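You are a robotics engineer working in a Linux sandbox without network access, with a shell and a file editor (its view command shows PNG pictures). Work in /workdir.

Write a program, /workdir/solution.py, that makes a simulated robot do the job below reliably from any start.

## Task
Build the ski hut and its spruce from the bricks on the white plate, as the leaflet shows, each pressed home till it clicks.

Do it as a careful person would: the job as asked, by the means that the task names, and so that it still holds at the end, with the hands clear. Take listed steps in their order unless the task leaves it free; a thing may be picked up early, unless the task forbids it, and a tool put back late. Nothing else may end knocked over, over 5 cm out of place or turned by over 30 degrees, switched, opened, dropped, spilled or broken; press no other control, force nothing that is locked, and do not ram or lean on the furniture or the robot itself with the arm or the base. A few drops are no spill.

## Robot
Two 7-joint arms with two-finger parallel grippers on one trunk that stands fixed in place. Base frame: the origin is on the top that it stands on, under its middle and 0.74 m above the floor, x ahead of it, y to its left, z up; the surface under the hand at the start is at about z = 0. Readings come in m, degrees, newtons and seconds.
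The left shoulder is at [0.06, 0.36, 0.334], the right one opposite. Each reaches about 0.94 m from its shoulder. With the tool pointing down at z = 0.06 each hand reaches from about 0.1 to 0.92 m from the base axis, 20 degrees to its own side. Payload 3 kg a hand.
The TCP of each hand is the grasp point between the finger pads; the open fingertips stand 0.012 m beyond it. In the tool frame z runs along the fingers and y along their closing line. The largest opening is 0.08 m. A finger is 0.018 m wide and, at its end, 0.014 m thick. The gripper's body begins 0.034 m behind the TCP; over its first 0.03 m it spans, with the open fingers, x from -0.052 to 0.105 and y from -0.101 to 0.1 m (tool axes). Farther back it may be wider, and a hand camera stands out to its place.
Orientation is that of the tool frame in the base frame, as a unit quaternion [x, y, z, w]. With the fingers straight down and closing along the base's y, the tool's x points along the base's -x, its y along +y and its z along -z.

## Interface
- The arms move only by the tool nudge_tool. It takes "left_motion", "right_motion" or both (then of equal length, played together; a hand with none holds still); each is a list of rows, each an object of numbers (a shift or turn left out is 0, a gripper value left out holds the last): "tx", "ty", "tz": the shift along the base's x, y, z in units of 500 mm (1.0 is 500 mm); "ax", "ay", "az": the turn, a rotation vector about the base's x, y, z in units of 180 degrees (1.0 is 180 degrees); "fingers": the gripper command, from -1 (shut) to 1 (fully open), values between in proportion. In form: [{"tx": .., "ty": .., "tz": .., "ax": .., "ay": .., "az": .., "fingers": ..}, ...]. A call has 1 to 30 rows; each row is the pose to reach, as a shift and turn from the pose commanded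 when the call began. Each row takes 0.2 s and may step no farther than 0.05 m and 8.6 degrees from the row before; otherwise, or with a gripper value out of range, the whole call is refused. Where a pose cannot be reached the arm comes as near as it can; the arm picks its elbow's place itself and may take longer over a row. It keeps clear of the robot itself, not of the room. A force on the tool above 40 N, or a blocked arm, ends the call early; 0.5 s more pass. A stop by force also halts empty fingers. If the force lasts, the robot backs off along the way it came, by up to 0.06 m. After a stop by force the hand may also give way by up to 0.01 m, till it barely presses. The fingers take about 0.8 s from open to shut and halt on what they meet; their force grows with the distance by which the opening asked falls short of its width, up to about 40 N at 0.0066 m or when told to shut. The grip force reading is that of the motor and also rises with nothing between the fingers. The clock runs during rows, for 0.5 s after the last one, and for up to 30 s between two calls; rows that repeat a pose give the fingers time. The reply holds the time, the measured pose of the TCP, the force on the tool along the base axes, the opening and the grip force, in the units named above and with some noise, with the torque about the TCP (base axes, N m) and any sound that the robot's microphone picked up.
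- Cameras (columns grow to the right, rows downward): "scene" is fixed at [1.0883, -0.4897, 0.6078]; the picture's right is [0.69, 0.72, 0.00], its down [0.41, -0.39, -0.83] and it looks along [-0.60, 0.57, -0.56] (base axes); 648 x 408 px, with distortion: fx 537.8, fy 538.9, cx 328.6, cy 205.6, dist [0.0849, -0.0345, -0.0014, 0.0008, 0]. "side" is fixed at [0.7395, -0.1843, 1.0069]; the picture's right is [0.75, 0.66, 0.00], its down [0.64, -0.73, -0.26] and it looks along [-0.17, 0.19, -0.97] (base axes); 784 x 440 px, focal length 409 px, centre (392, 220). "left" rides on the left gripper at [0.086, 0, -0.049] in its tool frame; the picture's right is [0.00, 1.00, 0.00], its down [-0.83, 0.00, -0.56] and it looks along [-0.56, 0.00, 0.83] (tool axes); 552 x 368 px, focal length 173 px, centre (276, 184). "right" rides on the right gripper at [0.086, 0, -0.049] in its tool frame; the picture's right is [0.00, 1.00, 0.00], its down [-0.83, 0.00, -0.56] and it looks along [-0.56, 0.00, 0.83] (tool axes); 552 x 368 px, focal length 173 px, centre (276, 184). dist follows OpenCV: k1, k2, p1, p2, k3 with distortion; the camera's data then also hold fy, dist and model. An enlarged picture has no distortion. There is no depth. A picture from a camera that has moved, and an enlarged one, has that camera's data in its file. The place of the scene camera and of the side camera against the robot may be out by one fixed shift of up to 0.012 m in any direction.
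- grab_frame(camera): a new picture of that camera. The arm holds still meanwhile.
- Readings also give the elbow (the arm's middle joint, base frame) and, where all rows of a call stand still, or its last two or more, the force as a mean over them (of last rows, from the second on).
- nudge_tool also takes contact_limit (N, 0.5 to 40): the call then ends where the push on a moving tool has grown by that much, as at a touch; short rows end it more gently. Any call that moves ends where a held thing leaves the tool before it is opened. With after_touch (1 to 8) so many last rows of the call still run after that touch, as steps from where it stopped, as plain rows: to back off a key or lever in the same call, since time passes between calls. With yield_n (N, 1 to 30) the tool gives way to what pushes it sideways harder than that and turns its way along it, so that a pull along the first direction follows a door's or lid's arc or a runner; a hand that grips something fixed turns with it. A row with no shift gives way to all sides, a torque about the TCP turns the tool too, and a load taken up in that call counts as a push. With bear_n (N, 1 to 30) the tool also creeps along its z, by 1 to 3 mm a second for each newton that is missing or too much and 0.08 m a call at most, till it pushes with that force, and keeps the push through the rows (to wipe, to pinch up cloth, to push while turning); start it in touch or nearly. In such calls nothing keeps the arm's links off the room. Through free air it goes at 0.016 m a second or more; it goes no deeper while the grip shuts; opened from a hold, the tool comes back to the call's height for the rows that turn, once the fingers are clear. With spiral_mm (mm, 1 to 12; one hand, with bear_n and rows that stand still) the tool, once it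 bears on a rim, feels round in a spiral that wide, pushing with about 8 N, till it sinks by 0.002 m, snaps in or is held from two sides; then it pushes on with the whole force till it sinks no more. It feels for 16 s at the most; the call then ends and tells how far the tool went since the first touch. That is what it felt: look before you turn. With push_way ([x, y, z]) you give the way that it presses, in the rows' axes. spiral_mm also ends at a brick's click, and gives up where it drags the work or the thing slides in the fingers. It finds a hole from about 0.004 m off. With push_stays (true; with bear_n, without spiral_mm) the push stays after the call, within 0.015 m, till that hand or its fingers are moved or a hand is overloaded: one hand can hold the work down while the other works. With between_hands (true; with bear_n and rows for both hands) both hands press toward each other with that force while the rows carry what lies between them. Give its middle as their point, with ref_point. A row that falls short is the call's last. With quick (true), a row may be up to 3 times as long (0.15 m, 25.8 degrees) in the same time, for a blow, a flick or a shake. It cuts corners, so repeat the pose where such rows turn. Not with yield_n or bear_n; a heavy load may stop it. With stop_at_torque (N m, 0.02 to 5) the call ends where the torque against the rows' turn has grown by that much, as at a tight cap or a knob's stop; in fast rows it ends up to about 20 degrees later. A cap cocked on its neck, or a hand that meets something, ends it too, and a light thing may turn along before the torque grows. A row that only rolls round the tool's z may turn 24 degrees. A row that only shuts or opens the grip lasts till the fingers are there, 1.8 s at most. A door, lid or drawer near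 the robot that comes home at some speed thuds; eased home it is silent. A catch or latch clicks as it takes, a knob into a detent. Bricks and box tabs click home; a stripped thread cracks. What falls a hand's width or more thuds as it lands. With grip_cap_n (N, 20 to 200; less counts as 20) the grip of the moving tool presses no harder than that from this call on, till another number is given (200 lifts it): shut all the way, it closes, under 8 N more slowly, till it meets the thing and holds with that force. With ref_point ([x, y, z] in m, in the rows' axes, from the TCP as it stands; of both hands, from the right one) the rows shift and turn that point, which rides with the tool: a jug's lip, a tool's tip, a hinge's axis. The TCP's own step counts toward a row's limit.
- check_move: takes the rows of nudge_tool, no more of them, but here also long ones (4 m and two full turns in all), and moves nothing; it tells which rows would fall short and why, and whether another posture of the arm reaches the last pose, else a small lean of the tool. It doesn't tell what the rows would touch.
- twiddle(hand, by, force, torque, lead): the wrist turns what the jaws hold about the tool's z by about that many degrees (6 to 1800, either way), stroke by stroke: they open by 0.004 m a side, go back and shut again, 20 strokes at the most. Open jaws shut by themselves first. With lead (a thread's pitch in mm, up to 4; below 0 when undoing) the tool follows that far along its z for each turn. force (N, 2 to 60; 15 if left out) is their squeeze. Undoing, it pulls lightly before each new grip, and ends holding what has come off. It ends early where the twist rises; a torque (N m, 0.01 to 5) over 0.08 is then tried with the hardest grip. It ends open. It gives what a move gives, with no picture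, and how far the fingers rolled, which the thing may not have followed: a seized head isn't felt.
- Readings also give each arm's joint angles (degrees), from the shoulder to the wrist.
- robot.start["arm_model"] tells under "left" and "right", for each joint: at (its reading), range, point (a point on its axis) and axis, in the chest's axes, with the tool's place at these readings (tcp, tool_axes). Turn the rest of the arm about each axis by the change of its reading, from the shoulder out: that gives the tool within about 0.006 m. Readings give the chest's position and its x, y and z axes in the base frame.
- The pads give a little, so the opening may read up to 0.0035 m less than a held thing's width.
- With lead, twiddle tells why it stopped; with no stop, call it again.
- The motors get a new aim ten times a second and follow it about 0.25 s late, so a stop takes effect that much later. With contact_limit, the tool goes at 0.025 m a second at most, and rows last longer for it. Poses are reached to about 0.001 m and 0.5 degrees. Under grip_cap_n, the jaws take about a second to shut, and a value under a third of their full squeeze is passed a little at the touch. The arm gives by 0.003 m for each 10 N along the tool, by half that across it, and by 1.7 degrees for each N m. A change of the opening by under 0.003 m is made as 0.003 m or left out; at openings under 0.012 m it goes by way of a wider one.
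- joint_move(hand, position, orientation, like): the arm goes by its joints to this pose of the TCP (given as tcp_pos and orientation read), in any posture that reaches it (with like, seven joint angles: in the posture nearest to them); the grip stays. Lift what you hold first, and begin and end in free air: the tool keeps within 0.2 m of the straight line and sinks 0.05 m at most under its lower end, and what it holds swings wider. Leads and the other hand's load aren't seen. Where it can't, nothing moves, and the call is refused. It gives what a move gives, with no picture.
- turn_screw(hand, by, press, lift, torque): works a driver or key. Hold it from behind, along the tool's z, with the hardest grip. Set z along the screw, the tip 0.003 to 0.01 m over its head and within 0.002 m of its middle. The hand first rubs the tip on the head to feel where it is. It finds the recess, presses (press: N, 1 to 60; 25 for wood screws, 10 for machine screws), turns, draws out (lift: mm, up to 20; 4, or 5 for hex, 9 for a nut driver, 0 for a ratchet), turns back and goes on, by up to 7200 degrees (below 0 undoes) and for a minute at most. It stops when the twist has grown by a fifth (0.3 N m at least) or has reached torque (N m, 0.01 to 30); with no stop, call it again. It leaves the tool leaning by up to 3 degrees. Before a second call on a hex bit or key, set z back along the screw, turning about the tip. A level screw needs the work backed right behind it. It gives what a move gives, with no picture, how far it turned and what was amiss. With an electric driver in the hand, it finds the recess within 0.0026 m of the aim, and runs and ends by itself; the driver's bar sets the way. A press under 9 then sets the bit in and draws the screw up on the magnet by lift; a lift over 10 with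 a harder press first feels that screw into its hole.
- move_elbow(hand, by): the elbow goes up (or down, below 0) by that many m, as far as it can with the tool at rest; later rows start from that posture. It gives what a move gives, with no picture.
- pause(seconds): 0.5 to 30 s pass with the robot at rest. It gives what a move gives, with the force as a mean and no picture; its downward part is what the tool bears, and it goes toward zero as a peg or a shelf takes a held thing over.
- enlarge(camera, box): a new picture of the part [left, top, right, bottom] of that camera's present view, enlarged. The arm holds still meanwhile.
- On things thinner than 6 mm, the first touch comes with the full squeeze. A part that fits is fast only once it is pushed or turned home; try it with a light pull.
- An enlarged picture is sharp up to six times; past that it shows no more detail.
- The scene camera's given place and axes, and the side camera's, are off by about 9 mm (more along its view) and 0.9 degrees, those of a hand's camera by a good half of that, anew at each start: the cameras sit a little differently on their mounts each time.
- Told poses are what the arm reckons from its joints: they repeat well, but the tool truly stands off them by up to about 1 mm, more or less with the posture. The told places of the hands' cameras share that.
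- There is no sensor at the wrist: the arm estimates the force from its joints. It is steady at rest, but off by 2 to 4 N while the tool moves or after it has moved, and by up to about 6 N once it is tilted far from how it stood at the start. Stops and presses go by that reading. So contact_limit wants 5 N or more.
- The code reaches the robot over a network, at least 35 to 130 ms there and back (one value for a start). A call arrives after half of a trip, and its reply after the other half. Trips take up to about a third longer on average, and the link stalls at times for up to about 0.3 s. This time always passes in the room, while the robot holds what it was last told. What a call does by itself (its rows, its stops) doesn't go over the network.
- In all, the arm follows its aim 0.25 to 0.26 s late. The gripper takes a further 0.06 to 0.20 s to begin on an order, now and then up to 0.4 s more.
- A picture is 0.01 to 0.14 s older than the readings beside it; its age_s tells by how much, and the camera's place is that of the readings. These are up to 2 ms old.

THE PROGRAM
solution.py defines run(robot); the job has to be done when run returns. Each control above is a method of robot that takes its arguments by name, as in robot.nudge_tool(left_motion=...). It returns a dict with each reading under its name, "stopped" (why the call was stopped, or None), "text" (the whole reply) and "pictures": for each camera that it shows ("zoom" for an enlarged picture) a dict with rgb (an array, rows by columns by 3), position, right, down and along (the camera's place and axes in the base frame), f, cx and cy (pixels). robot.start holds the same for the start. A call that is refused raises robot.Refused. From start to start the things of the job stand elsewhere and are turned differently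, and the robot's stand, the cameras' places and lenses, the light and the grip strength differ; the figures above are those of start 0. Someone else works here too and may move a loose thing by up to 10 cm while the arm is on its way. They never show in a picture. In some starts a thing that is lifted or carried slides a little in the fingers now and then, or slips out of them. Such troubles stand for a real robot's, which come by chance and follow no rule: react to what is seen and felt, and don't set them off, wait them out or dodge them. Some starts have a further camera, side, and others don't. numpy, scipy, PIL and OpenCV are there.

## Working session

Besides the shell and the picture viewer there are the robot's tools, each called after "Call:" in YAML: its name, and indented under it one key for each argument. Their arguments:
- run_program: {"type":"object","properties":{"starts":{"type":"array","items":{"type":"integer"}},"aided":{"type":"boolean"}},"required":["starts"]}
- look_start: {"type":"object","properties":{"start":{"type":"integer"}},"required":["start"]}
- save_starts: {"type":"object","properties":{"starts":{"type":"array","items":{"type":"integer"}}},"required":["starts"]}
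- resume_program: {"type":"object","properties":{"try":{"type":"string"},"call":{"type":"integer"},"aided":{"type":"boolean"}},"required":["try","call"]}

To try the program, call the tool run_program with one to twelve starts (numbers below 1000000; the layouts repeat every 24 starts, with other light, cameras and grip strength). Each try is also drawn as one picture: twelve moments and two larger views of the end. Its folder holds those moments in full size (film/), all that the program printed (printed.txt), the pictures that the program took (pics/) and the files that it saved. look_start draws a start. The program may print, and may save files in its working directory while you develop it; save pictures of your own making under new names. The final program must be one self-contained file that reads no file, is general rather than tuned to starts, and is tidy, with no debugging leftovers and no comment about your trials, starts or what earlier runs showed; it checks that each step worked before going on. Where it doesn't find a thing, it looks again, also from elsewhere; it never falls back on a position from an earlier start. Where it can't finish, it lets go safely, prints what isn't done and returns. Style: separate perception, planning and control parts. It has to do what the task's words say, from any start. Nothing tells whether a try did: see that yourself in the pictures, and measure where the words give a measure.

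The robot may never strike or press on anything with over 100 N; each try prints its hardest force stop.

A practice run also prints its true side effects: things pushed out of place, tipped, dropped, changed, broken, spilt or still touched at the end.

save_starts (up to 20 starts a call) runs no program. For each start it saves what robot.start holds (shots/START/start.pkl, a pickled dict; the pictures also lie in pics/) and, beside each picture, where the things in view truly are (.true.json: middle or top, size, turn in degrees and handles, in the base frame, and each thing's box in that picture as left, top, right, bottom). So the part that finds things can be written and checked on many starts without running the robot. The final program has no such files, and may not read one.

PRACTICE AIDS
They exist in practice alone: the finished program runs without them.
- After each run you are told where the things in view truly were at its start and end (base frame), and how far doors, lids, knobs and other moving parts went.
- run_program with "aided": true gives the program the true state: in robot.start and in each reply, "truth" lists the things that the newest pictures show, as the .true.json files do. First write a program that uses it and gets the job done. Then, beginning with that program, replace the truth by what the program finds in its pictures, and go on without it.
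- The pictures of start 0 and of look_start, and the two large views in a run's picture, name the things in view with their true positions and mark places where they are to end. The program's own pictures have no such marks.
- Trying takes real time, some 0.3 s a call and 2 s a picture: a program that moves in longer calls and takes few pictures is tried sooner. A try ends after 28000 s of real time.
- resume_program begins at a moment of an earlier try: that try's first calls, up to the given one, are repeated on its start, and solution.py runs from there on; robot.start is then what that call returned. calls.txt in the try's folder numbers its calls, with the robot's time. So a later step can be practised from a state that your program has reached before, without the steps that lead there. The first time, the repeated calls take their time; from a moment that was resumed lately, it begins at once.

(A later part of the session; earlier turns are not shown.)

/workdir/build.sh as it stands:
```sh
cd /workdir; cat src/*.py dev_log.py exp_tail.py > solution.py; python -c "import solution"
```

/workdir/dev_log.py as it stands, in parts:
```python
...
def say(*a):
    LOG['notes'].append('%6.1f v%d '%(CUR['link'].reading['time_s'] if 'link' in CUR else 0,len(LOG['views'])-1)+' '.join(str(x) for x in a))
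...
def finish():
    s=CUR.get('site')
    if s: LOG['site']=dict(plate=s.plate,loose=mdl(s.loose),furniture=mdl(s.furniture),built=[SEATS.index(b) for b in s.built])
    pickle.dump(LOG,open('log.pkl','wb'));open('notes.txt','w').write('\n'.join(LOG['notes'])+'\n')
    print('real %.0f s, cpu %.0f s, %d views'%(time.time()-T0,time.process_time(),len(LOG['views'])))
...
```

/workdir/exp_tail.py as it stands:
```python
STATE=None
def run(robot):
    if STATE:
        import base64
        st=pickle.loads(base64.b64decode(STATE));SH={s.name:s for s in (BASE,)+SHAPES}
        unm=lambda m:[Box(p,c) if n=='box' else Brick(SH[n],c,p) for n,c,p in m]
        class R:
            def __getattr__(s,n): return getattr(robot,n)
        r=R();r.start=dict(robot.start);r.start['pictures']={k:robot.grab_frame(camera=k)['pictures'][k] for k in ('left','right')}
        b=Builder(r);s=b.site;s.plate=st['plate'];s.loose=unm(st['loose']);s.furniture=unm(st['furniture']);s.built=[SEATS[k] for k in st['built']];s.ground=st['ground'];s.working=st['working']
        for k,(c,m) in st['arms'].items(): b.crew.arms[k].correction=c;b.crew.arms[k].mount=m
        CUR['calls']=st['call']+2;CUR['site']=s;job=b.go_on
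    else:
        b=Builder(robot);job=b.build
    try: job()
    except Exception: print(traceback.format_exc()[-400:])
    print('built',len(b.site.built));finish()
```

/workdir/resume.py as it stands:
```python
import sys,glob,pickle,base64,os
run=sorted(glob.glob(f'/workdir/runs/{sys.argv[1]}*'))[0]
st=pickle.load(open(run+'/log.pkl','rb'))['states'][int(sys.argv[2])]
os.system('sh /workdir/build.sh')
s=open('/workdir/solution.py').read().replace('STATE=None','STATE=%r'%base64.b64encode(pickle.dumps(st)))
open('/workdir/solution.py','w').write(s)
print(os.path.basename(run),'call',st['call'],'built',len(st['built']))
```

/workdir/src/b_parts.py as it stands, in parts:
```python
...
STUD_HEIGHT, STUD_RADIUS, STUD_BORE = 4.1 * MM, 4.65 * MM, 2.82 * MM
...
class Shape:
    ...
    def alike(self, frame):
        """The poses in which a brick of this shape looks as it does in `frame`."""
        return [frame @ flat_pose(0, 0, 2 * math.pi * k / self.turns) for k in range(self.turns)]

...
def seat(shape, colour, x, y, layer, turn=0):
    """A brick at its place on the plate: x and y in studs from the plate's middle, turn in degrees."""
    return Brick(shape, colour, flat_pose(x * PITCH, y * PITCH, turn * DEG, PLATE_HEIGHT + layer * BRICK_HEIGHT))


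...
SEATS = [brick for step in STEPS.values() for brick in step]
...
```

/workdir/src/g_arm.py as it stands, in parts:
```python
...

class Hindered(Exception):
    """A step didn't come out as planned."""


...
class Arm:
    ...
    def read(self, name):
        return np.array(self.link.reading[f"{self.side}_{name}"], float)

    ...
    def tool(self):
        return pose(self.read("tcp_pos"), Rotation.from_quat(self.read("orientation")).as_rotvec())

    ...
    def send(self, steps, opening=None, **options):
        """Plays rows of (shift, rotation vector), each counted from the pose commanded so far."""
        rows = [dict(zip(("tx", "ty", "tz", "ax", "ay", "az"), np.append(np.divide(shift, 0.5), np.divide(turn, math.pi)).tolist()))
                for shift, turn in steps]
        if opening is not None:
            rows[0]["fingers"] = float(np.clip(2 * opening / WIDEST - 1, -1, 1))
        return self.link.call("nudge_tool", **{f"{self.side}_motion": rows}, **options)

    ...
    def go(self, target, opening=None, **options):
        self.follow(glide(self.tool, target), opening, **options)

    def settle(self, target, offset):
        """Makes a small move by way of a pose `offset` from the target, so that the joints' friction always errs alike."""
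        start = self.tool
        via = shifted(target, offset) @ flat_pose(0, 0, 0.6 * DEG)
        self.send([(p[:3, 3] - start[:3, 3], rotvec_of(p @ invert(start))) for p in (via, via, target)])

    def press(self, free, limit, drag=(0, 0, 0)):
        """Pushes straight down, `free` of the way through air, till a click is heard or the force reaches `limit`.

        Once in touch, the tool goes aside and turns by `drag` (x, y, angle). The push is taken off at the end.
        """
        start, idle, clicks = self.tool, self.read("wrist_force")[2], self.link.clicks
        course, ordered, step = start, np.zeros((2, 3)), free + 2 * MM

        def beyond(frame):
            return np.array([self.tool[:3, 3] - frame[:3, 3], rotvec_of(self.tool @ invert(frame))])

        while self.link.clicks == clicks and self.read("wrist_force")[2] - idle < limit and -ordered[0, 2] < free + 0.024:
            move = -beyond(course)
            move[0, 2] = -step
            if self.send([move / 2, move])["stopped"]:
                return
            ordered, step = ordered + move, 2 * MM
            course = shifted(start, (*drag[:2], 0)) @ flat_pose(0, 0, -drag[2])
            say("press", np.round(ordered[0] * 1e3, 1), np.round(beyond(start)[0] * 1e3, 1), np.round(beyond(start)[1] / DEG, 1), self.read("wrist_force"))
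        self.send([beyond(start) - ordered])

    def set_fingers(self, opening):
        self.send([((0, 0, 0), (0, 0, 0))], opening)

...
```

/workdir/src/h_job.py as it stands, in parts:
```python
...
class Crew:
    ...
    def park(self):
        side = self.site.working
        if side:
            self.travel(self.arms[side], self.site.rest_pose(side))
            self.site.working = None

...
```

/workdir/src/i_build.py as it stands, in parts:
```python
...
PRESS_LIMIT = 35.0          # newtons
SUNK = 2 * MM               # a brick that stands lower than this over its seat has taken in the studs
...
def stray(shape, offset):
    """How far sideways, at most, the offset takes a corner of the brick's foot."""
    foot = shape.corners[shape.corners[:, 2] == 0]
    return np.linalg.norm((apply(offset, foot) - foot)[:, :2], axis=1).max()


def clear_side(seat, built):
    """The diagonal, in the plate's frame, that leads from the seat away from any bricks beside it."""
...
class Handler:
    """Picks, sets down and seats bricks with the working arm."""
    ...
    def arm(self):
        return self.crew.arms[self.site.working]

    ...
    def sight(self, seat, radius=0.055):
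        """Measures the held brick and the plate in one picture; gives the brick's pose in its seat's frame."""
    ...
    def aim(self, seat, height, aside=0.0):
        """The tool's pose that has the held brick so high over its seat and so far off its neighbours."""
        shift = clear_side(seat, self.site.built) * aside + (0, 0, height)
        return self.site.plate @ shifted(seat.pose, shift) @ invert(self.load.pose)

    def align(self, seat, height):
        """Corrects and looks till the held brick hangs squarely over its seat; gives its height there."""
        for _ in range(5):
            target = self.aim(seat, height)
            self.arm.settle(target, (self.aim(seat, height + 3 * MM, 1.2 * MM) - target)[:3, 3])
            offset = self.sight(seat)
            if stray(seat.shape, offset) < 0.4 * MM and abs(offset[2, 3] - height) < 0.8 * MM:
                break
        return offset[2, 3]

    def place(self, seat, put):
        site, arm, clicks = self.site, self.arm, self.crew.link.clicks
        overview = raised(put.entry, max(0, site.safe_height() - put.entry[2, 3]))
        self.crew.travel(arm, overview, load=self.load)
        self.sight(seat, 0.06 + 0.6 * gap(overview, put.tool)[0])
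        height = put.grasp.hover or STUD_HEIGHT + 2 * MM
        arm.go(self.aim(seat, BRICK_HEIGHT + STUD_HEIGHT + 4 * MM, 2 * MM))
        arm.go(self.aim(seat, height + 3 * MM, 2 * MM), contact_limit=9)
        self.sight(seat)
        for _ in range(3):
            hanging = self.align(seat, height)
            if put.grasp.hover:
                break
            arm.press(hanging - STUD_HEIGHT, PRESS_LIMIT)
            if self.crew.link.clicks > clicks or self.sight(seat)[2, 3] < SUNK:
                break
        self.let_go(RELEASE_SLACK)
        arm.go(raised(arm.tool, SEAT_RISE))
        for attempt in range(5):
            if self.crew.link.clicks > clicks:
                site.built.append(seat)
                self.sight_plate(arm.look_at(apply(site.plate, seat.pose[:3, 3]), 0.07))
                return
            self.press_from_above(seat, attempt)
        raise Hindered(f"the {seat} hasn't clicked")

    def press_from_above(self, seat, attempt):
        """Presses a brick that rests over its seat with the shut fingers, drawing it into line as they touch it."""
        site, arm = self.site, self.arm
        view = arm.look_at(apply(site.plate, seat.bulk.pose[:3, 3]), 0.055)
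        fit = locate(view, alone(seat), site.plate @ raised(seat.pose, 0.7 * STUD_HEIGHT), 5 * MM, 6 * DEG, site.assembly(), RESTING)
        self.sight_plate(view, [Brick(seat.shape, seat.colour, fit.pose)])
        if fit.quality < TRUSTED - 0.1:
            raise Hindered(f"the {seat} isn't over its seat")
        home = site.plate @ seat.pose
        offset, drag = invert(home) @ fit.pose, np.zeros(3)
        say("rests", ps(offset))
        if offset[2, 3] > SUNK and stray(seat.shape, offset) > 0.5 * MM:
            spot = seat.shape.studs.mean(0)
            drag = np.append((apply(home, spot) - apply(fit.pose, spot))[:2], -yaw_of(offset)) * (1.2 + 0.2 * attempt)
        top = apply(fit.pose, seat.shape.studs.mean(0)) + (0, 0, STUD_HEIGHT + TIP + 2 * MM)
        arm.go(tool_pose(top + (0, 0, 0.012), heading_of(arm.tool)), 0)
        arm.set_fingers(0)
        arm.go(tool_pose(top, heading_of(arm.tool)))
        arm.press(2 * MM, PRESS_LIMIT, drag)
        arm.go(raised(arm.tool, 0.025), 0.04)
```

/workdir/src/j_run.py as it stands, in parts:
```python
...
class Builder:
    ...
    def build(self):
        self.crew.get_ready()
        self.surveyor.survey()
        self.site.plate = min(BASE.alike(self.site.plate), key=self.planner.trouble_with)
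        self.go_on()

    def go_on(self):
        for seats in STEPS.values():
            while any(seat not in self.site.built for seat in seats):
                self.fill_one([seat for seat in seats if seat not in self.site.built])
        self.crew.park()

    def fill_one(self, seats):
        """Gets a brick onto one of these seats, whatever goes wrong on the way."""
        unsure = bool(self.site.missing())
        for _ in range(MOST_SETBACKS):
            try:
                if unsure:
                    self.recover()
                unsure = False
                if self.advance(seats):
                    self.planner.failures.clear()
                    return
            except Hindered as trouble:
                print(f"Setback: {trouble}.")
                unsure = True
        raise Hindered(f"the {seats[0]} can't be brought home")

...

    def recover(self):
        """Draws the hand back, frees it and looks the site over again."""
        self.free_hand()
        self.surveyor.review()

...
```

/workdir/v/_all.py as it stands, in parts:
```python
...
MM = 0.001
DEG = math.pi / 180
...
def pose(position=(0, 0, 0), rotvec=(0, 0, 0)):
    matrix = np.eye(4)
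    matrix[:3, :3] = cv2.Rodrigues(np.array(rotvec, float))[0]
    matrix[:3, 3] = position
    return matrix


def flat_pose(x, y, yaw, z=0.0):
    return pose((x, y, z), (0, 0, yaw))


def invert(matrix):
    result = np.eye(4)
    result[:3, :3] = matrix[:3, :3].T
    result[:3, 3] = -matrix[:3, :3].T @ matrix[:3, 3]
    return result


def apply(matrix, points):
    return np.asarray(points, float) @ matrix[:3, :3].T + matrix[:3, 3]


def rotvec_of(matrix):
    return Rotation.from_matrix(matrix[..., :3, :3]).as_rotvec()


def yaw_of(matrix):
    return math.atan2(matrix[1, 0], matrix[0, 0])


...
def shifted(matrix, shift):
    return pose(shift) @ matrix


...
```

```bash
cd /workdir && grep -v "travel\|held\|locate\|identify" runs/014_start18/notes.txt | cut -c1-150 | awk '/sound/{if(++k%9) next} /press/{if(p!=""){last=$0;next} p=1; print; next} {if(last!=""){print last; last=""} p=""; print}' | head -170
```

```text
   0.0 v-1 STATE 0 call 282
   0.0 v-1 PLAN red slope [ 0.198 -0.22 ] left seat 5 grasp (-6.00 -0.00 19.60 | 180.00 0.00 -0.00)   room 10 3 cpu 0.2
 327.5 v1 fingers 0 0.031 25.6 (192.00 -218.70 18.80 | -179.98 -0.34 -6.54)
 336.9 v2     off seat (0.92 -0.21 40.93 | -0.05 -0.03 -0.01)
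 339.5 v3     off seat (2.31 -2.57 9.39 | -0.16 -0.55 -0.33)
 341.2 v4     off seat (0.06 0.61 6.45 | 0.04 0.10 0.03)
 343.0 v5     off seat (0.15 0.18 5.86 | 0.07 0.44 0.06)
 344.5 v5 press [ 0.   0.  -3.8] [-0.2 -0.3 -2.3] [0. 0. 0.] [0.  2.9 3.7]
 347.5 v5 press [-0.2  0.9 -9.8] [ 0.5 -0.1 -5.1] [-0.1 -0.  -0. ] [-1.   1.3 11.2]
 348.5 v5 !! nudge_tool None ['heard: click']
 348.5 v5 press [ -0.7   1.  -11.8] [ 0.5 -0.3 -5.2] [0.2 0.  0. ] [-0.8  2.6 14.9]
 349.3 v5 BIAS
 349.3 v6     off seat (0.49 -0.02 0.45 | -0.14 0.48 0.20)
 351.3 v6 fingers 0.038 0.0381 0.1 (477.40 13.40 63.90 | -179.98 0.69 -177.02)
 352.1 v7 STATE 1 call 313
 352.1 v7 PLAN red slope [0.815 0.129] left seat 8 grasp (-6.00 0.00 26.70 | 180.00 0.00 180.00) hover  room 37 0 cpu 0.2
 362.1 v9 fingers 0 0.0304 26.0 (810.20 130.20 26.20 | -179.89 0.03 154.46)
 367.6 v10     off seat (1.41 -0.03 42.69 | -0.00 -0.25 0.49)
 370.1 v11     off seat (1.62 -2.02 12.11 | 0.14 0.59 0.13)
 371.9 v12 sound [0.77 0.2  0.19 0.47 0.06 0.05 0.21 0.02 0.03]
 371.9 v12     off seat (-0.03 0.11 9.73 | -0.07 0.75 -0.18)
 373.3 v12 FORCED
 373.3 v13     off seat (0.71 -0.48 9.62 | 0.03 0.70 -1.94)
 375.1 v13 fingers 0.0374 0.0375 0.0 (500.00 -18.20 81.30 | -179.77 0.34 -179.66)
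 376.1 v14 rests (0.46 -1.02 4.26 | 1.31 -2.50 -4.27)
 378.6 v14 fingers 0 0.0 20.7 (496.90 -19.10 98.10 | 180.00 -0.11 -179.66)
 380.5 v14 press [ 0.  0. -4.] [ 0.1 -0.2 -1.3] [0. 0. 0.] [-1.   2.3  5.2]
 383.5 v14 press [ -0.1   2.9 -10. ] [ 0.5  0.2 -4.1] [-0.1 -0.   4.9] [ 0.6 -0.9 11.7]
 384.5 v14 !! nudge_tool None ['heard: click']
 384.5 v14 press [ -0.1   3.7 -12. ] [ 1.2  0.4 -4.7] [0.2 0.2 5.2] [-0.1 -2.3 15.3]
 386.6 v15 STATE 2 call 347
 386.6 v15 PLAN red slope [0.322 0.162] right relay to [0.39 0.03] grasp (-2.42 -1.50 14.18 | -179.79 3.41 -43.64)  askew room 15 7 cpu 4.1
 406.6 v17 fingers 0 0.0437 26.0 (320.40 161.70 14.00 | -179.54 3.23 -62.41)
 417.5 v18 fingers 0.0577 0.0577 0.0 (391.70 32.50 14.60 | -179.81 3.28 162.51)
 418.5 v19 STATE 3 call 366
 418.5 v19 PLAN red slope [0.391 0.033] right seat 7 grasp (-6.00 -0.00 26.70 | 180.00 0.00 -0.00) hover  room 10 0 cpu 0.1
 427.4 v21 fingers 0 0.0304 25.6 (395.90 36.30 27.00 | 179.95 -0.22 -154.59)
 430.6 v22     off seat (0.76 0.44 41.34 | 0.01 -0.14 -0.14)
 433.1 v23     off seat (1.61 2.58 12.63 | 0.13 0.21 0.12)
 434.9 v24     off seat (0.15 -0.09 10.18 | -0.09 -0.52 -0.09)
 436.4 v24 FORCED
 436.4 v25     off seat (2.05 0.85 9.73 | -0.04 -0.41 -1.68)
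 438.0 v25 fingers 0.0374 0.0375 0.1 (479.60 -18.90 81.50 | 179.77 -0.23 -179.08)
 438.8 v26 rests (1.52 0.72 4.01 | -0.27 0.87 -2.01)
 441.5 v26 fingers 0 0.0 20.0 (480.30 -18.50 97.60 | -180.00 0.34 -179.08)
 443.3 v26 press [ 0.  0. -4.] [ 0.7  1.3 -0.7] [ 0.  -0.1 -0. ] [-1.7 -3.   7.4]
 451.4 v26 press [ -0.6  -2.5 -20. ] [ 2.5  1.8 -1. ] [ 0.2 -0.2  2.5] [-5.3 -1.7 39. ]
 453.5 v27 sound [0.8  0.38 0.33 0.26 0.1  0.08 0.32 0.08 0.12]
 453.5 v27 rests (1.45 1.27 4.12 | -0.53 0.41 0.37)
 456.1 v27 fingers 0 0.0 19.8 (481.30 -17.80 98.30 | -179.99 0.34 -176.45)
 458.0 v27 press [ 0.  0. -4.] [ 0.2  0.1 -1.7] [ 0.2 -0.2  0.1] [-2.6 -0.2  7.9]
 466.0 v27 press [ -0.3   0.  -20. ] [ 2.5  2.4 -1.7] [ 0.1 -0.1 -0.7] [-6.6 -5.7 38.6]
 468.1 v28 rests (1.31 1.36 4.06 | -0.53 0.04 -0.21)
 470.7 v28 fingers 0 0.0 20.5 (483.50 -16.50 98.30 | 179.66 0.01 -177.25)
 472.5 v28 press [ 0.  0. -4.] [ 0.4  0.5 -1.2] [0. 0. 0.] [-0.2 -2.   7.3]
 481.5 v28 press [ -3.3   0.3 -22. ] [ 2.7  3.1 -1.6] [-0.   0.1  0.7] [-1.6 -3.9 39.3]
 483.6 v29 rests (0.88 1.54 4.12 | -0.46 0.17 1.99)
 486.2 v29 fingers 0 0.0 20.9 (486.70 -13.40 98.50 | 179.78 0.24 -176.22)
 488.0 v29 press [ 0.  0. -4.] [ 0.4  0.2 -1.8] [0. 0. 0.] [-0.1 -0.7  4. ]
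 493.0 v29 press [  0.1   3.2 -14. ] [ 1.7  3.  -5.8] [-0.  -0.2 -3.8] [-1.  -4.5 18.5]
 494.0 v29 !! nudge_tool None ['heard: click']
 494.0 v29 press [ -0.    2.9 -16. ] [ 1.7  3.  -5.8] [ 0.3  0.  -3.3] [-2.8 -6.1 23.8]
 496.1 v30 STATE 4 call 447
 496.1 v30 PLAN grey 2x2 [ 0.482 -0.107] right seat 10 grasp (-0.00 -0.00 19.60 | -180.00 0.00 -90.00)   room 22 7 cpu 0.3
 505.2 v32 fingers 0 0.031 25.5 (482.70 -106.90 19.20 | -179.67 0.32 -88.38)
 509.2 v33     off seat (0.77 -0.85 32.54 | -0.36 0.42 -0.22)
 512.0 v34     off seat (1.81 2.15 8.90 | -0.20 -0.16 0.46)
 513.8 v35     off seat (-0.36 0.23 5.92 | -0.14 0.23 0.05)
 515.6 v36     off seat (0.90 -0.60 6.03 | 0.03 -0.28 -0.26)
 517.4 v37     off seat (-0.27 0.75 6.94 | 0.16 0.01 0.27)
 519.2 v38 sound [0.68 0.44 0.41 0.19 0.12 0.07 0.23 0.19 0.09]
 519.2 v38     off seat (-0.38 -0.30 5.74 | 0.01 0.13 -0.12)
 521.2 v39     off seat (0.24 -0.65 6.05 | -0.13 0.10 -0.15)
 522.8 v39 press [ 0.  0. -4.] [ 0.5  0.5 -2.8] [0. 0. 0.] [-0.2 -0.4  4.6]
 525.8 v39 press [ -1.6  -1.6 -10. ] [ 0.5  0.4 -3.9] [ 0.3 -0.3 -0. ] [ 1.4  1.7 11.1]
 526.8 v39 !! nudge_tool None ['heard: click']
 526.8 v39 press [ -2.1  -2.  -12. ] [ 0.2  0.1 -6.1] [-0.1  0.1  0. ] [ 1.1  2.1 10.6]
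 527.6 v39 BIAS
 527.6 v40     off seat (0.05 0.26 0.00 | -0.16 0.21 -0.16)
 529.4 v40 fingers 0.038 0.0378 0.0 (494.70 21.60 83.50 | -179.91 0.40 -87.24)
 530.9 v41 STATE 5 call 481
 530.9 v41 PLAN white flat 2x2 [ 0.76  -0.048] right seat 9 grasp (-0.00 -0.00 13.50 | -180.00 0.00 -90.00)   room 230 3 cpu 0.1
 540.5 v43 fingers 0 0.0307 25.8 (759.80 -48.80 13.40 | 179.96 -0.25 -109.54)
 544.7 v44     off seat (-0.38 0.37 45.71 | 0.37 -0.38 -0.14)
 547.5 v45     off seat (1.59 -1.78 8.37 | -0.23 -0.17 0.21)
 549.4 v46     off seat (-0.21 -0.09 6.54 | -0.13 0.29 -0.06)
 551.0 v46 press [ 0.   0.  -4.4] [ 0.3  0.  -2.9] [ 0.1 -0.1  0.2] [ 0.6 -1.5  6.1]
 554.1 v46 press [ -1.5  -0.3 -10.4] [ 0.6  0.4 -5.3] [-0.1  0.1 -0.2] [ 1.3 -1.6 11.1]
 555.1 v46 !! nudge_tool None ['heard: click']
 555.1 v46 press [ -2.1  -0.7 -12.4] [ 0.4  0.2 -6.3] [-0.  -0.  -0.3] [ 1.8 -1.  14. ]
 555.9 v46 BIAS
 555.9 v47     off seat (0.00 -0.33 0.20 | -0.15 0.17 -0.12)
 558.0 v47 fingers 0.0377 0.0378 0.1 (496.10 -10.50 77.60 | 179.91 -0.24 -87.57)
 558.8 v48 STATE 6 call 508
 558.8 v48 PLAN brown round [ 0.638 -0.055] right seat 11 grasp (1.30 -0.75 21.21 | 180.00 12.00 -30.00)   room 38 3 cpu 0.5
 568.7 v50 fingers 0 0.031 26.1 (638.00 -54.70 21.60 | -179.80 11.95 -33.90)
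 573.0 v51 sound [0.69 0.37 0.26 0.36 0.13 0.12 0.31 0.17 0.08]
 573.0 v51     off seat (-2.04 0.73 94.24 | 0.02 0.10 -0.57)
 575.9 v52     off seat (2.48 1.91 9.93 | -0.18 0.26 -0.01)
 577.8 v53     off seat (-0.72 0.02 6.04 | 0.19 0.05 0.06)
 579.5 v54     off seat (0.55 0.31 5.54 | 0.21 0.06 0.18)
 581.4 v55     off seat (-0.54 0.24 6.47 | -0.24 0.23 -0.21)
 583.2 v56     off seat (0.13 -0.24 6.01 | 0.19 0.01 0.21)
 584.8 v56 press [ 0.   0.  -3.9] [ 0.3 -0.2 -2.2] [0. 0. 0.] [-0.2 -0.4  4.5]
 590.8 v56 press [ -4.5   0.6 -15.9] [-0.1  1.  -7.2] [ 0.1 -0.3  0.1] [ 2.8 -2.  15.6]
 591.8 v56 !! nudge_tool None ['heard: click']
 591.8 v56 press [ -4.4  -0.4 -17.9] [-0.4  1.1 -7.4] [ 0.1 -0.2 -0. ] [ 3.1 -0.2 19. ]
 592.6 v56 BIAS
 592.6 v57     off seat (-0.65 0.52 -0.23 | 0.02 -0.11 0.18)
 594.7 v57 fingers 0.038 0.0378 0.2 (577.40 8.60 27.10 | -179.19 11.88 -27.01)
 595.5 v58 STATE 7 call 545
 595.5 v58 PLAN green 2x4 [0.715 0.116] left seat 12 grasp (-0.00 -0.00 19.60 | -180.00 0.00 -90.00)   room 30 6 cpu 0.3
 613.4 v60 fingers 0 0.0629 25.4 (715.50 114.80 19.10 | -179.89 -0.04 36.00)
 617.2 v61     off seat (0.26 0.81 78.11 | -0.49 0.02 0.30)
 620.3 v62 sound [0.78 0.41 0.41 0.19 0.05 0.04 0.13 0.01 0.01]
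 620.3 v62     off seat (1.89 -2.60 9.01 | 0.77 -0.03 0.17)
 622.1 v63     off seat (0.34 0.36 6.08 | 0.22 0.30 -0.09)
 624.0 v64     off seat (0.37 0.08 6.98 | -0.05 -0.17 -0.17)
 626.0 v65     off seat (-0.13 0.14 5.21 | 0.07 -0.19 0.34)
 627.9 v66     off seat (-0.18 0.18 5.99 | 0.61 0.26 -0.05)
 629.6 v66 press [ 0.   0.  -3.9] [ 0.1 -0.2 -2.8] [ 0.  -0.1 -0.1] [0.8 2.2 2.5]
 632.6 v66 press [-0.7  0.8 -9.9] [ 0.4 -0.5 -5.5] [-0.1 -0.2  0. ] [-0.8  3.   7.6]
 633.6 v66 !! nudge_tool None ['heard: click']
 633.6 v66 press [ -1.1   1.3 -11.9] [ 0.4 -0.4 -6. ] [-0.1 -0.1  0.2] [0.7 0.3 7.5]
 634.5 v66 BIAS
 634.5 v67     off seat (0.09 0.35 -0.07 | 0.07 0.31 0.08)
 636.1 v67 fingers 0.0699 0.0701 0.0 (577.30 8.30 45.10 | 179.77 -0.11 2.75)
 636.9 v68 STATE 8 call 580
 636.9 v68 PLAN green slope [ 0.493 -0.188] left seat 14 grasp (-6.00 -0.00 19.60 | 180.00 0.00 -0.00)   room 54 7 cpu 0.2
 647.9 v70 fingers 0 0.031 25.5 (495.10 -194.40 18.80 | 179.90 -0.06 115.58)
 651.9 v71     off seat (-0.23 0.06 58.93 | 0.33 0.49 -0.20)
 654.8 v72     off seat (2.85 -2.54 8.92 | 0.15 -1.11 0.21)
 656.7 v73 sound [0.75 0.35 0.35 0.23 0.07 0.04 0.26 0.07 0.07]
 656.7 v73     off seat (0.05 -0.08 5.94 | -0.15 -0.14 0.09)
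 658.4 v73 press [ 0.   0.  -3.8] [ 0.   0.  -2.8] [0. 0. 0.] [-1.2  1.1  1.4]
 660.4 v73 press [-0.3  0.2 -7.8] [ 0.  -0.3 -3.8] [ 0.  -0.2  0. ] [-1.8  2.   7.8]
 661.4 v73 !! nudge_tool None ['heard: click']
 661.4 v73 press [-0.3  0.5 -9.8] [ 0.   0.  -5.9] [ 0.  -0.2  0. ] [-1.6  0.8  7.8]
 662.2 v73 BIAS
 662.2 v74     off seat (0.55 0.06 -0.15 | -0.14 -0.13 0.32)
 664.4 v74 fingers 0.038 0.0381 0.0 (577.60 17.70 63.60 | 179.78 0.90 92.75)
 665.2 v75 STATE 9 call 606
 665.2 v75 PLAN green slope [0.385 0.135] right seat 13 grasp (-6.00 -0.00 19.60 | 180.00 0.00 -0.00)   room 27 3 cpu 0.1
 684.3 v77 fingers 0 0.031 25.9 (389.10 139.90 19.00 | 179.79 -0.14 -119.59)
 689.0 v78     off seat (0.31 0.72 59.22 | 0.61 -0.02 -0.56)
 691.8 v79     off seat (1.95 0.98 8.96 | 0.24 -0.81 -0.05)
 693.7 v80     off seat (0.71 0.49 6.49 | -0.06 -0.38 0.00)
 695.6 v81     off seat (-0.84 0.08 6.06 | -0.22 0.14 -0.08)
 697.5 v82     off seat (0.52 -0.61 5.47 | 0.14 0.19 -0.10)
 699.4 v83     off seat (-0.19 0.61 6.02 | 0.09 -0.20 0.28)
 701.2 v84 sound [0.76 0.33 0.27 0.14 0.03 0.05 0.22 0.08 0.06]
 701.2 v84     off seat (0.43 -0.25 6.66 | 0.04 -0.21 -0.12)
 702.9 v84 press [ 0.   0.  -4.6] [ 0.3  0.2 -3.5] [-0.1 -0.1 -0. ] [-0.8  0.6  4.1]
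 705.9 v84 press [ -1.3  -0.9 -10.6] [ 0.7  0.3 -4.9] [0.1 0.1 0. ] [-0.7 -1.  11.1]
 706.9 v84 !! nudge_tool None ['heard: click']
 706.9 v84 press [ -2.   -1.2 -12.6] [ 0.2 -0.2 -7. ] [ 0.2 -0.1 -0. ] [ 1.7  0.4 10.4]
 707.7 v84 BIAS
 707.7 v85     off seat (-0.11 -0.12 -0.35 | 0.03 1.06 0.06)
 709.4 v85 fingers 0.038 0.0381 0.0 (578.10 -3.10 63.60 | 179.78 1.06 -87.41)
 710.2 v86 STATE 10 call 644
 710.2 v86 PLAN green 2x2 [0.167 0.047] right seat 15 grasp (-0.00 -0.00 19.60 | -180.00 0.00 -90.00)   room 20 7 cpu 0.2
 722.0 v88 fingers 0 0.031 26.4 (167.30 47.70 19.70 | -179.99 -0.16 -96.89)
 727.0 v89     off seat (-0.27 -0.08 39.55 | 0.67 0.50 -0.13)
 729.8 v90     off seat (1.71 1.64 9.13 | -0.69 -0.21 -0.01)
 731.7 v91     off seat (-0.12 -0.03 6.66 | 0.30 0.15 -0.07)
 733.4 v91 press [ 0.   0.  -4.6] [ 0.2  0.3 -3.2] [0. 0. 0.] [ 0.7 -0.4  3.9]
 735.4 v91 press [-0.6 -0.9 -8.6] [ 0.3  0.8 -3.9] [ 0.1 -0.1 -0. ] [-1.8 -0.2  9.3]
 736.5 v91 !! nudge_tool None ['heard: click']
 736.5 v91 press [ -0.9  -1.7 -10.6] [ 0.3  0.6 -6.5] [ 0.2 -0.1  0.2] [-0.7  2.6  8.8]
 737.3 v91 BIAS
```

View /workdir/runs/014_start18/film.png

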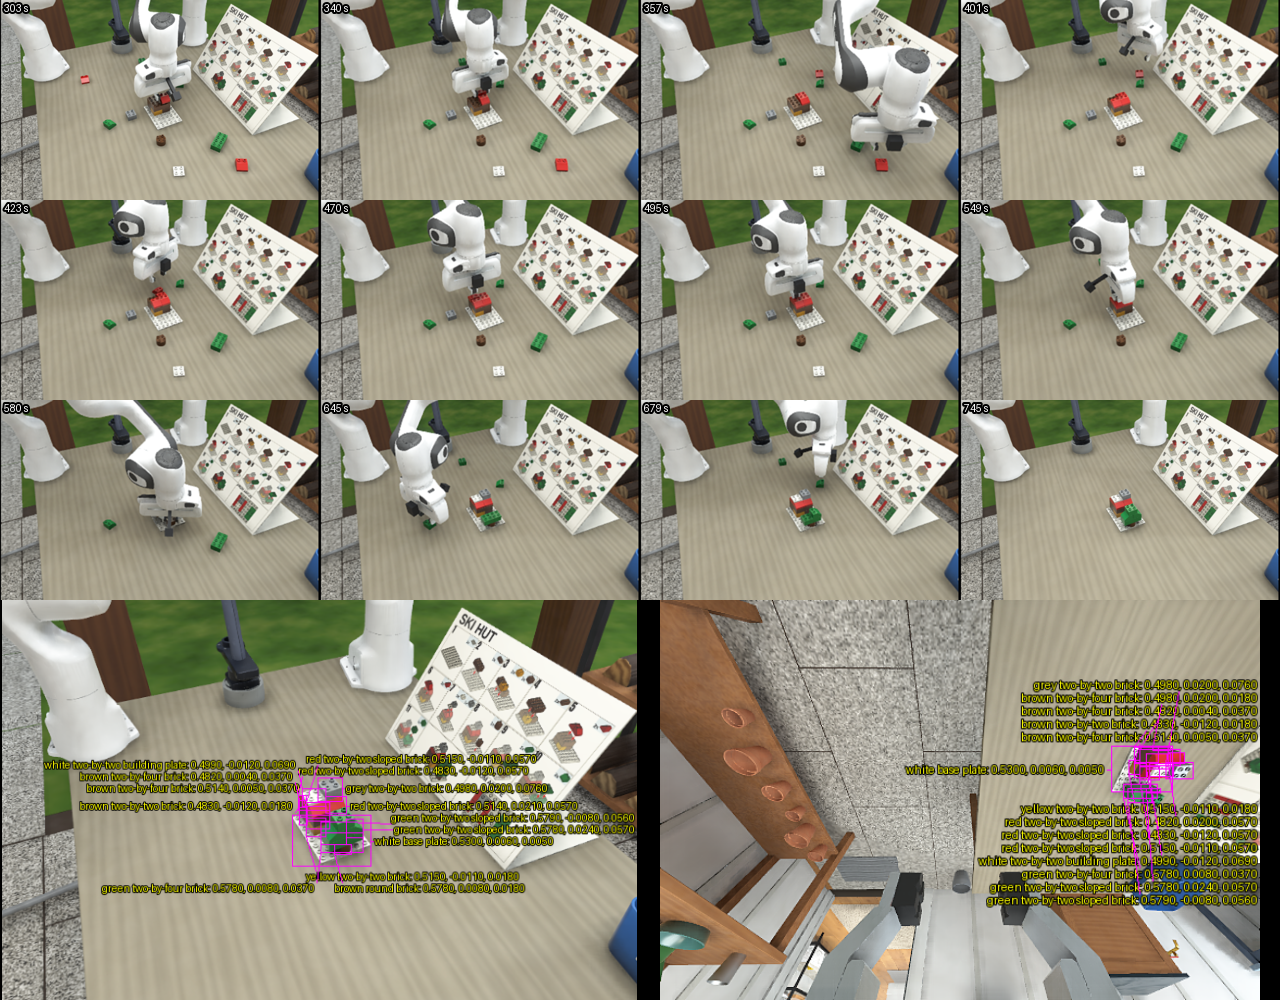

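```bash
cd /workdir && head -3 runs/014_start18/calls.txt; tail -2 runs/014_start18/calls.txt
python - <<'E'
def sub(f,a,b,n=1):
    s=open(f).read(); assert a in s,(f,a); open(f,'w').write(s.replace(a,b,n))
s=open('src/g_arm.py').read()
a=s.index('    def press('); b=s.index('    def set_fingers')
s=s[:a]+'''    def press(self, free, limit, drag=None):
        """Pushes straight down, `free` of the way through air, till a click is heard or the force reaches `limit`.

        Once in touch, the tool wriggles aside and round by `drag` (x, y, angle). The push is taken off at the end.
        """
        start, idle, clicks = self.tool, self.read("wrist_force")[2], self.link.clicks
        course, ordered, step = start, np.zeros((2, 3)), free + 2 * MM

        def beyond(frame):
            return np.array([self.tool[:3, 3] - frame[:3, 3], rotvec_of(self.tool @ invert(frame))])

        while self.link.clicks == clicks and self.read("wrist_force")[2] - idle < limit and -ordered[0, 2] < free + 0.024:
            move = -beyond(course)
            move[0, 2] = -step
            rows = [move / 2, move]
            if drag is not None and self.read("wrist_force")[2] - idle > 2.5:
                move, twist = np.array([(*drag[:2], 0), (0, 0, drag[2])]), np.array([(0, 0, 0), (0, 0, WRIGGLE)])
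                rows = [move * (k + 1) / 24 + twist * (-1) ** (k // 2) * min(1, (23 - k) // 2 / 4) for k in range(24)]
                course, drag = shifted(start, move[0]) @ flat_pose(0, 0, -drag[2]), None
            if self.send(rows)["stopped"]:
                return
            ordered, step = ordered + move, 2 * MM
            say("press", np.round(ordered[0] * 1e3, 1), np.round(beyond(start)[0] * 1e3, 1), np.round(beyond(start)[1] / DEG, 1), self.read("wrist_force"))
        self.send([beyond(start) - ordered])

'''+s[b:]
s=s.replace('''class Hindered(Exception):''','''WRIGGLE = 3.5 * DEG         # a twist to and fro that lets a brick slide on the studs while the plate stays


class Hindered(Exception):''')
s=s.replace('''    def settle(self, target, offset):
        """Makes a small move by way of a pose `offset` from the target, so that the joints' friction always errs alike."""
        start = self.tool
''','''    def settle(self, target, offset, share):
        """Makes that share of a small move, by way of a pose `offset` from its end so that the joints come unstuck."""
        start = self.tool
        step = invert(start) @ target
        target = start @ pose(share * step[:3, 3], share * rotvec_of(step))
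''')
open('src/g_arm.py','w').write(s)
sub('src/i_build.py','''        for _ in range(5):
            target = self.aim(seat, height)
            self.arm.settle(target, (self.aim(seat, height + 3 * MM, 1.2 * MM) - target)[:3, 3])
            offset = self.sight(seat)
            if stray(seat.shape, offset) < 0.4 * MM and abs(offset[2, 3] - height) < 0.8 * MM:
''','''        for share, tolerance in ((1, 0.45), (0.5, 0.45), (0.5, 0.5), (0.5, 0.55), (0.5, 0.6), (0.5, 0.7)):
            target = self.aim(seat, height)
            self.arm.settle(target, (self.aim(seat, height + 3 * MM, 1.2 * MM) - target)[:3, 3], share)
            offset = self.sight(seat)
            if stray(seat.shape, offset) < tolerance * MM and abs(offset[2, 3] - height) < 1 * MM:
''')
sub('src/i_build.py','offset, drag = invert(home) @ fit.pose, np.zeros(3)','offset, drag = invert(home) @ fit.pose, None')
sub('src/i_build.py','''        if offset[2, 3] > SUNK and stray(seat.shape, offset) > 0.5 * MM:
            spot = seat.shape.studs.mean(0)
            drag = np.append((apply(home, spot) - apply(fit.pose, spot))[:2], -yaw_of(offset)) * (1.2 + 0.2 * attempt)
''','''        if attempt or stray(seat.shape, offset) > 0.8 * MM:
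            spot = seat.shape.studs.mean(0)
            drag = np.append((1.3 + 0.3 * attempt) * (apply(home, spot) - apply(fit.pose, spot))[:2], -yaw_of(offset))
''')
E
cp dev_log.py /tmp/dev_log_clean.py
cat >> dev_log.py <<'E'
_al0=Handler.align
def _al1(self,seat,height):
    h=_al0(self,seat,height)
    if height>8*MM:
        d=clear_side(seat,self.site.built)*(2.4*MM,1.6*MM,0)
        self.arm.go(shifted(self.arm.tool,self.site.plate[:3,:3]@d));say('FORCED');self.sight(seat)
    return h
Handler.align=_al1
STEPS={6:STEPS[6]}
MOST_SETBACKS=2
E
python resume.py 014 1; cp /tmp/dev_log_clean.py dev_log.py
```

```text
1 1.2 s nudge_tool
2 4.3 s nudge_tool
3 5.8 s nudge_tool
672 741.1 s nudge_tool
673 744.7 s nudge_tool
014_start18 call 313 built 7
```

Call:
resume_program:
  try: "014_start18"
  call: 313

```text
start 18: the program ran to its end; ended at 475 s after 101 calls; force stops 0; side effects: none; picture: runs/015_start18/film.png
truly, at the start (base frame, m): white base plate middle [0.516, 0.004, 0.005], turned 2.0 degrees; brown two-by-four brick middle [0.664, -0.138, 0.012], turned 13.0 degrees; brown two-by-two brick middle [0.502, 0.124, 0.012], turned -94.0 degrees; yellow two-by-two brick middle [0.353, -0.033, 0.012], turned 176.0 degrees; brown two-by-four brick middle [0.242, 0.211, 0.012], turned 28.0 degrees; brown two-by-four brick middle [0.641, 0.028, 0.012], turned 12.0 degrees; red two-by-two sloped brick middle [0.192, -0.078, 0.012], turned 10.0 degrees; red two-by-two sloped brick middle [0.198, -0.22, 0.012], turned -6.0 degrees; red two-by-two sloped brick middle [0.324, 0.162, 0.012], turned -19.0 degrees; red two-by-two sloped brick middle [0.816, 0.128, 0.012], turned -25.0 degrees; grey two-by-two brick middle [0.483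, -0.107, 0.012], turned -178.0 degrees; white two-by-two building plate middle [0.76, -0.049, 0.005], turned -110.0 degrees; brown round brick middle [0.637, -0.054, 0.012], turned 86.0 degrees; green two-by-four brick middle [0.716, 0.115, 0.012], turned -54.0 degrees; green two-by-two sloped brick middle [0.493, -0.188, 0.012], turned 115.0 degrees; green two-by-two sloped brick middle [0.386, 0.135, 0.012], turned -120.0 degrees
truly, at the end (base frame, m): white base plate middle [0.518, 0.001, 0.005], turned 3.0 degrees; brown two-by-four brick middle [0.502, 0.0, 0.037], turned 92.0 degrees; brown two-by-two brick middle [0.471, -0.017, 0.018], turned -87.0 degrees; yellow two-by-two brick middle [0.503, -0.016, 0.018], turned -177.0 degrees; brown two-by-four brick middle [0.47, -0.001, 0.037], turned 93.0 degrees; brown two-by-four brick middle [0.486, 0.016, 0.018], turned 2.0 degrees; red two-by-two sloped brick middle [0.502, 0.016, 0.057], turned 2.0 degrees; red two-by-two sloped brick middle [0.469, 0.015, 0.057], turned -177.0 degrees; red two-by-two sloped brick middle [0.471, -0.017, 0.057], turned -178.0 degrees; red two-by-two sloped brick middle [0.503, -0.016, 0.057], turned 2.0 degrees; grey two-by-two brick middle [0.483, -0.107, 0.012], turned -178.0 degrees; white two-by-two building plate middle [0.76, -0.049, 0.005], turned -110.0 degrees; brown round brick middle [0.637, -0.054, 0.012], turned 86.0 degrees; green two-by-four brick middle [0.716, 0.115, 0.012], turned -54.0 degrees; green two-by-two sloped brick middle [0.493, -0.188, 0.012], turned 115.0 degrees; green two-by-two sloped brick middle [0.386, 0.135, 0.012], turned -120.0 degrees
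built 9
real 234 s, cpu 13 s, 25 views
```

```bash
cd /workdir && cat > nt.sh <<'E'
# brief notes: sh nt.sh RUN
grep -v "travel\|held\|locate\|identify\|sound" $(ls -d /workdir/runs/$1* | head -1)/notes.txt | cut -c1-160 | awk '/ press /{if(p!=""){last=$0;next} p=1; print; next} {if(last!=""){print last; last=""} p=""; print}'
E
grep -v "travel\|held\|locate\|identify\|sound" runs/015*/notes.txt | cut -c1-150
```

```text
   0.0 v-1 STATE 0 call 315
   0.0 v-1 PLAN red slope [0.815 0.129] left seat 8 grasp (-6.00 0.00 26.70 | 180.00 0.00 180.00) hover  room 37 0 cpu 0.2
 362.0 v1 fingers 0 0.0304 25.5 (810.60 128.80 27.10 | -179.60 0.33 154.35)
 367.6 v2     off seat (0.39 -0.24 40.58 | 0.40 1.08 -0.12)
 370.2 v3     off seat (0.18 -2.07 12.36 | 0.13 -0.07 -0.06)
 372.0 v4     off seat (0.63 -0.59 9.99 | 0.20 -0.31 -0.07)
 373.7 v5     off seat (0.46 0.15 9.57 | 0.19 -0.45 0.03)
 375.5 v6     off seat (-0.25 0.01 9.29 | -0.36 -0.07 -0.11)
 376.9 v6 FORCED
 376.9 v7     off seat (2.65 -1.44 9.33 | -0.32 0.21 -0.15)
 378.6 v7 fingers 0.0374 0.0375 0.1 (501.30 -18.50 82.00 | -179.19 0.67 -177.82)
 379.4 v8 rests (2.20 -1.51 3.87 | 0.30 0.65 -0.87)
 381.9 v8 fingers 0 0.0 20.6 (499.30 -19.20 98.40 | 179.89 0.00 -177.82)
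 383.7 v8 press [ 0.  0. -4.] [-0.5 -1.2 -1. ] [-0.1 -0.  -0.1] [-1.   1.   4.5]
 389.1 v8 press [-3.2  1.8 -4. ] [-2.6  0.1 -0.8] [-0.5 -0.2  1.4] [2.3 1.1 5.6]
 390.1 v8 press [-3.8  3.5 -6. ] [-3.8  1.8 -2.6] [0.1 0.2 0.5] [0.3 0.1 5.8]
 391.1 v8 press [-3.3  3.5 -8. ] [-3.5  1.3 -3.2] [ 0.3 -0.1  0.8] [-1.7  0.7  9.7]
 392.2 v8 !! nudge_tool None ['heard: click']
 392.2 v8 press [ -3.    3.9 -10. ] [-3.5  1.7 -5. ] [-0.2 -0.   0.8] [-2.   1.6  8.6]
 394.3 v9 STATE 1 call 353
 394.3 v9 PLAN red slope [0.322 0.162] left relay to [0.39 0.03] grasp (-3.95 -1.11 15.61 | 179.06 9.86 -40.12)  askew room 13 9 cpu 4.4
 413.4 v11 fingers 0 0.0434 25.8 (319.70 162.00 16.10 | 179.24 9.73 -59.01)
 427.2 v12 fingers 0.0574 0.0573 0.1 (393.30 32.70 16.20 | 179.41 9.75 166.34)
 428.2 v13 STATE 2 call 373
 428.2 v13 PLAN red slope [0.391 0.033] left seat 7 grasp (-6.00 -0.00 26.70 | 180.00 0.00 -0.00) hover  room 9 0 cpu 0.1
 437.1 v15 fingers 0 0.0304 25.9 (396.30 35.80 26.80 | -179.72 -0.30 -154.12)
 440.4 v16     off seat (-0.16 0.36 41.15 | -0.47 -0.13 -0.31)
 443.3 v17     off seat (1.79 2.63 12.66 | -0.38 -0.67 0.35)
 445.1 v18     off seat (0.47 0.22 10.18 | -0.05 0.10 -0.17)
 446.8 v19     off seat (0.64 0.45 9.91 | 0.55 -0.08 0.34)
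 448.6 v20     off seat (0.15 0.59 9.81 | 0.02 0.05 -0.12)
 450.4 v21     off seat (0.11 -0.02 9.53 | -0.19 -0.30 0.10)
 451.8 v21 FORCED
 451.8 v22     off seat (2.07 1.50 9.57 | -0.18 -0.01 -0.18)
 453.4 v22 fingers 0.0374 0.0375 0.0 (475.40 -18.90 81.20 | -179.87 0.57 -177.25)
 454.4 v23 rests (1.82 1.51 4.10 | -0.40 0.53 -0.01)
 456.9 v23 fingers 0 0.0 20.7 (477.30 -18.80 98.10 | -179.77 -0.01 -177.36)
 458.7 v23 press [ 0.  0. -4.] [ 0.1 -0.3 -2. ] [-0.1 -0.  -0. ] [-0.2  2.2  4.6]
 464.1 v23 press [ 2.5  2.2 -4. ] [ 3.   1.9 -3.2] [-0.1  0.6  0.3] [-0.7  1.2  2.1]
 465.1 v23 press [ 2.   2.6 -6. ] [ 2.8  1.7 -3.4] [ 0.  -0.1 -0.1] [-0.1  1.3  5.2]
 466.1 v23 press [ 1.7  3.1 -8. ] [ 2.8  1.7 -4.1] [-0.1 -0.2 -0. ] [-1.5  0.4  8.7]
 467.1 v23 !! nudge_tool None ['heard: click']
 467.1 v23 press [  1.4   3.7 -10. ] [ 2.7  1.8 -6.1] [-0.1 -0.2 -0. ] [ 0.7 -0.9  8.5]
```

```bash
cd /workdir && python - <<'E'
def sub(f,a,b,n=1):
    s=open(f).read(); assert a in s,(f,a); open(f,'w').write(s.replace(a,b,n))
sub('src/i_build.py','''        for _ in range(3):
            hanging = self.align(seat, height)
            if put.grasp.hover:
                break
            arm.press(hanging - STUD_HEIGHT, PRESS_LIMIT)
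''','''        for drag in (None, np.zeros(3), np.zeros(3)):
            hanging = self.align(seat, height)
            if put.grasp.hover:
                break
            arm.press(hanging - STUD_HEIGHT, PRESS_LIMIT, drag)
''')
sub('src/j_run.py','''    def recover(self):''','''    def wind_up(self):
        """Lets go of any brick, takes the hands away and reports what is left undone."""
        for step in (self.free_hand, self.free_hand, self.crew.park):
            try:
                step()
            except Hindered as trouble:
                print(f"While winding up: {trouble}.")
        undone = [str(seat) for seat in SEATS if seat not in self.site.built]
        print(f"Not built in: {', '.join(undone)}." if undone else "The hut and the spruce are built; every brick is home.")

    def recover(self):''')
sub('src/j_run.py','''        self.crew.park()

    def fill''','''
    def fill''')
s=open('src/j_run.py').read()
s+='''def run(robot):
    builder = Builder(robot)
    try:
        builder.build()
    except Hindered as trouble:
        print(f"The job is given up: {trouble}.")
    builder.wind_up()
'''
open('src/j_run.py','w').write(s)
sub('exp_tail.py','''    except Exception: print(traceback.format_exc()[-400:])
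    print('built',len(b.site.built));finish()''','''    except Hindered as t: print('GIVEN UP',t)
    except Exception: print(traceback.format_exc()[-500:])
    try: b.wind_up()
    except Exception: print(traceback.format_exc()[-500:])
    finish()''')
sub('exp_tail.py','STATE=None','STATE=None\nMOST_SETBACKS=5')
E
sh build.sh
```

```text
(no output)
```

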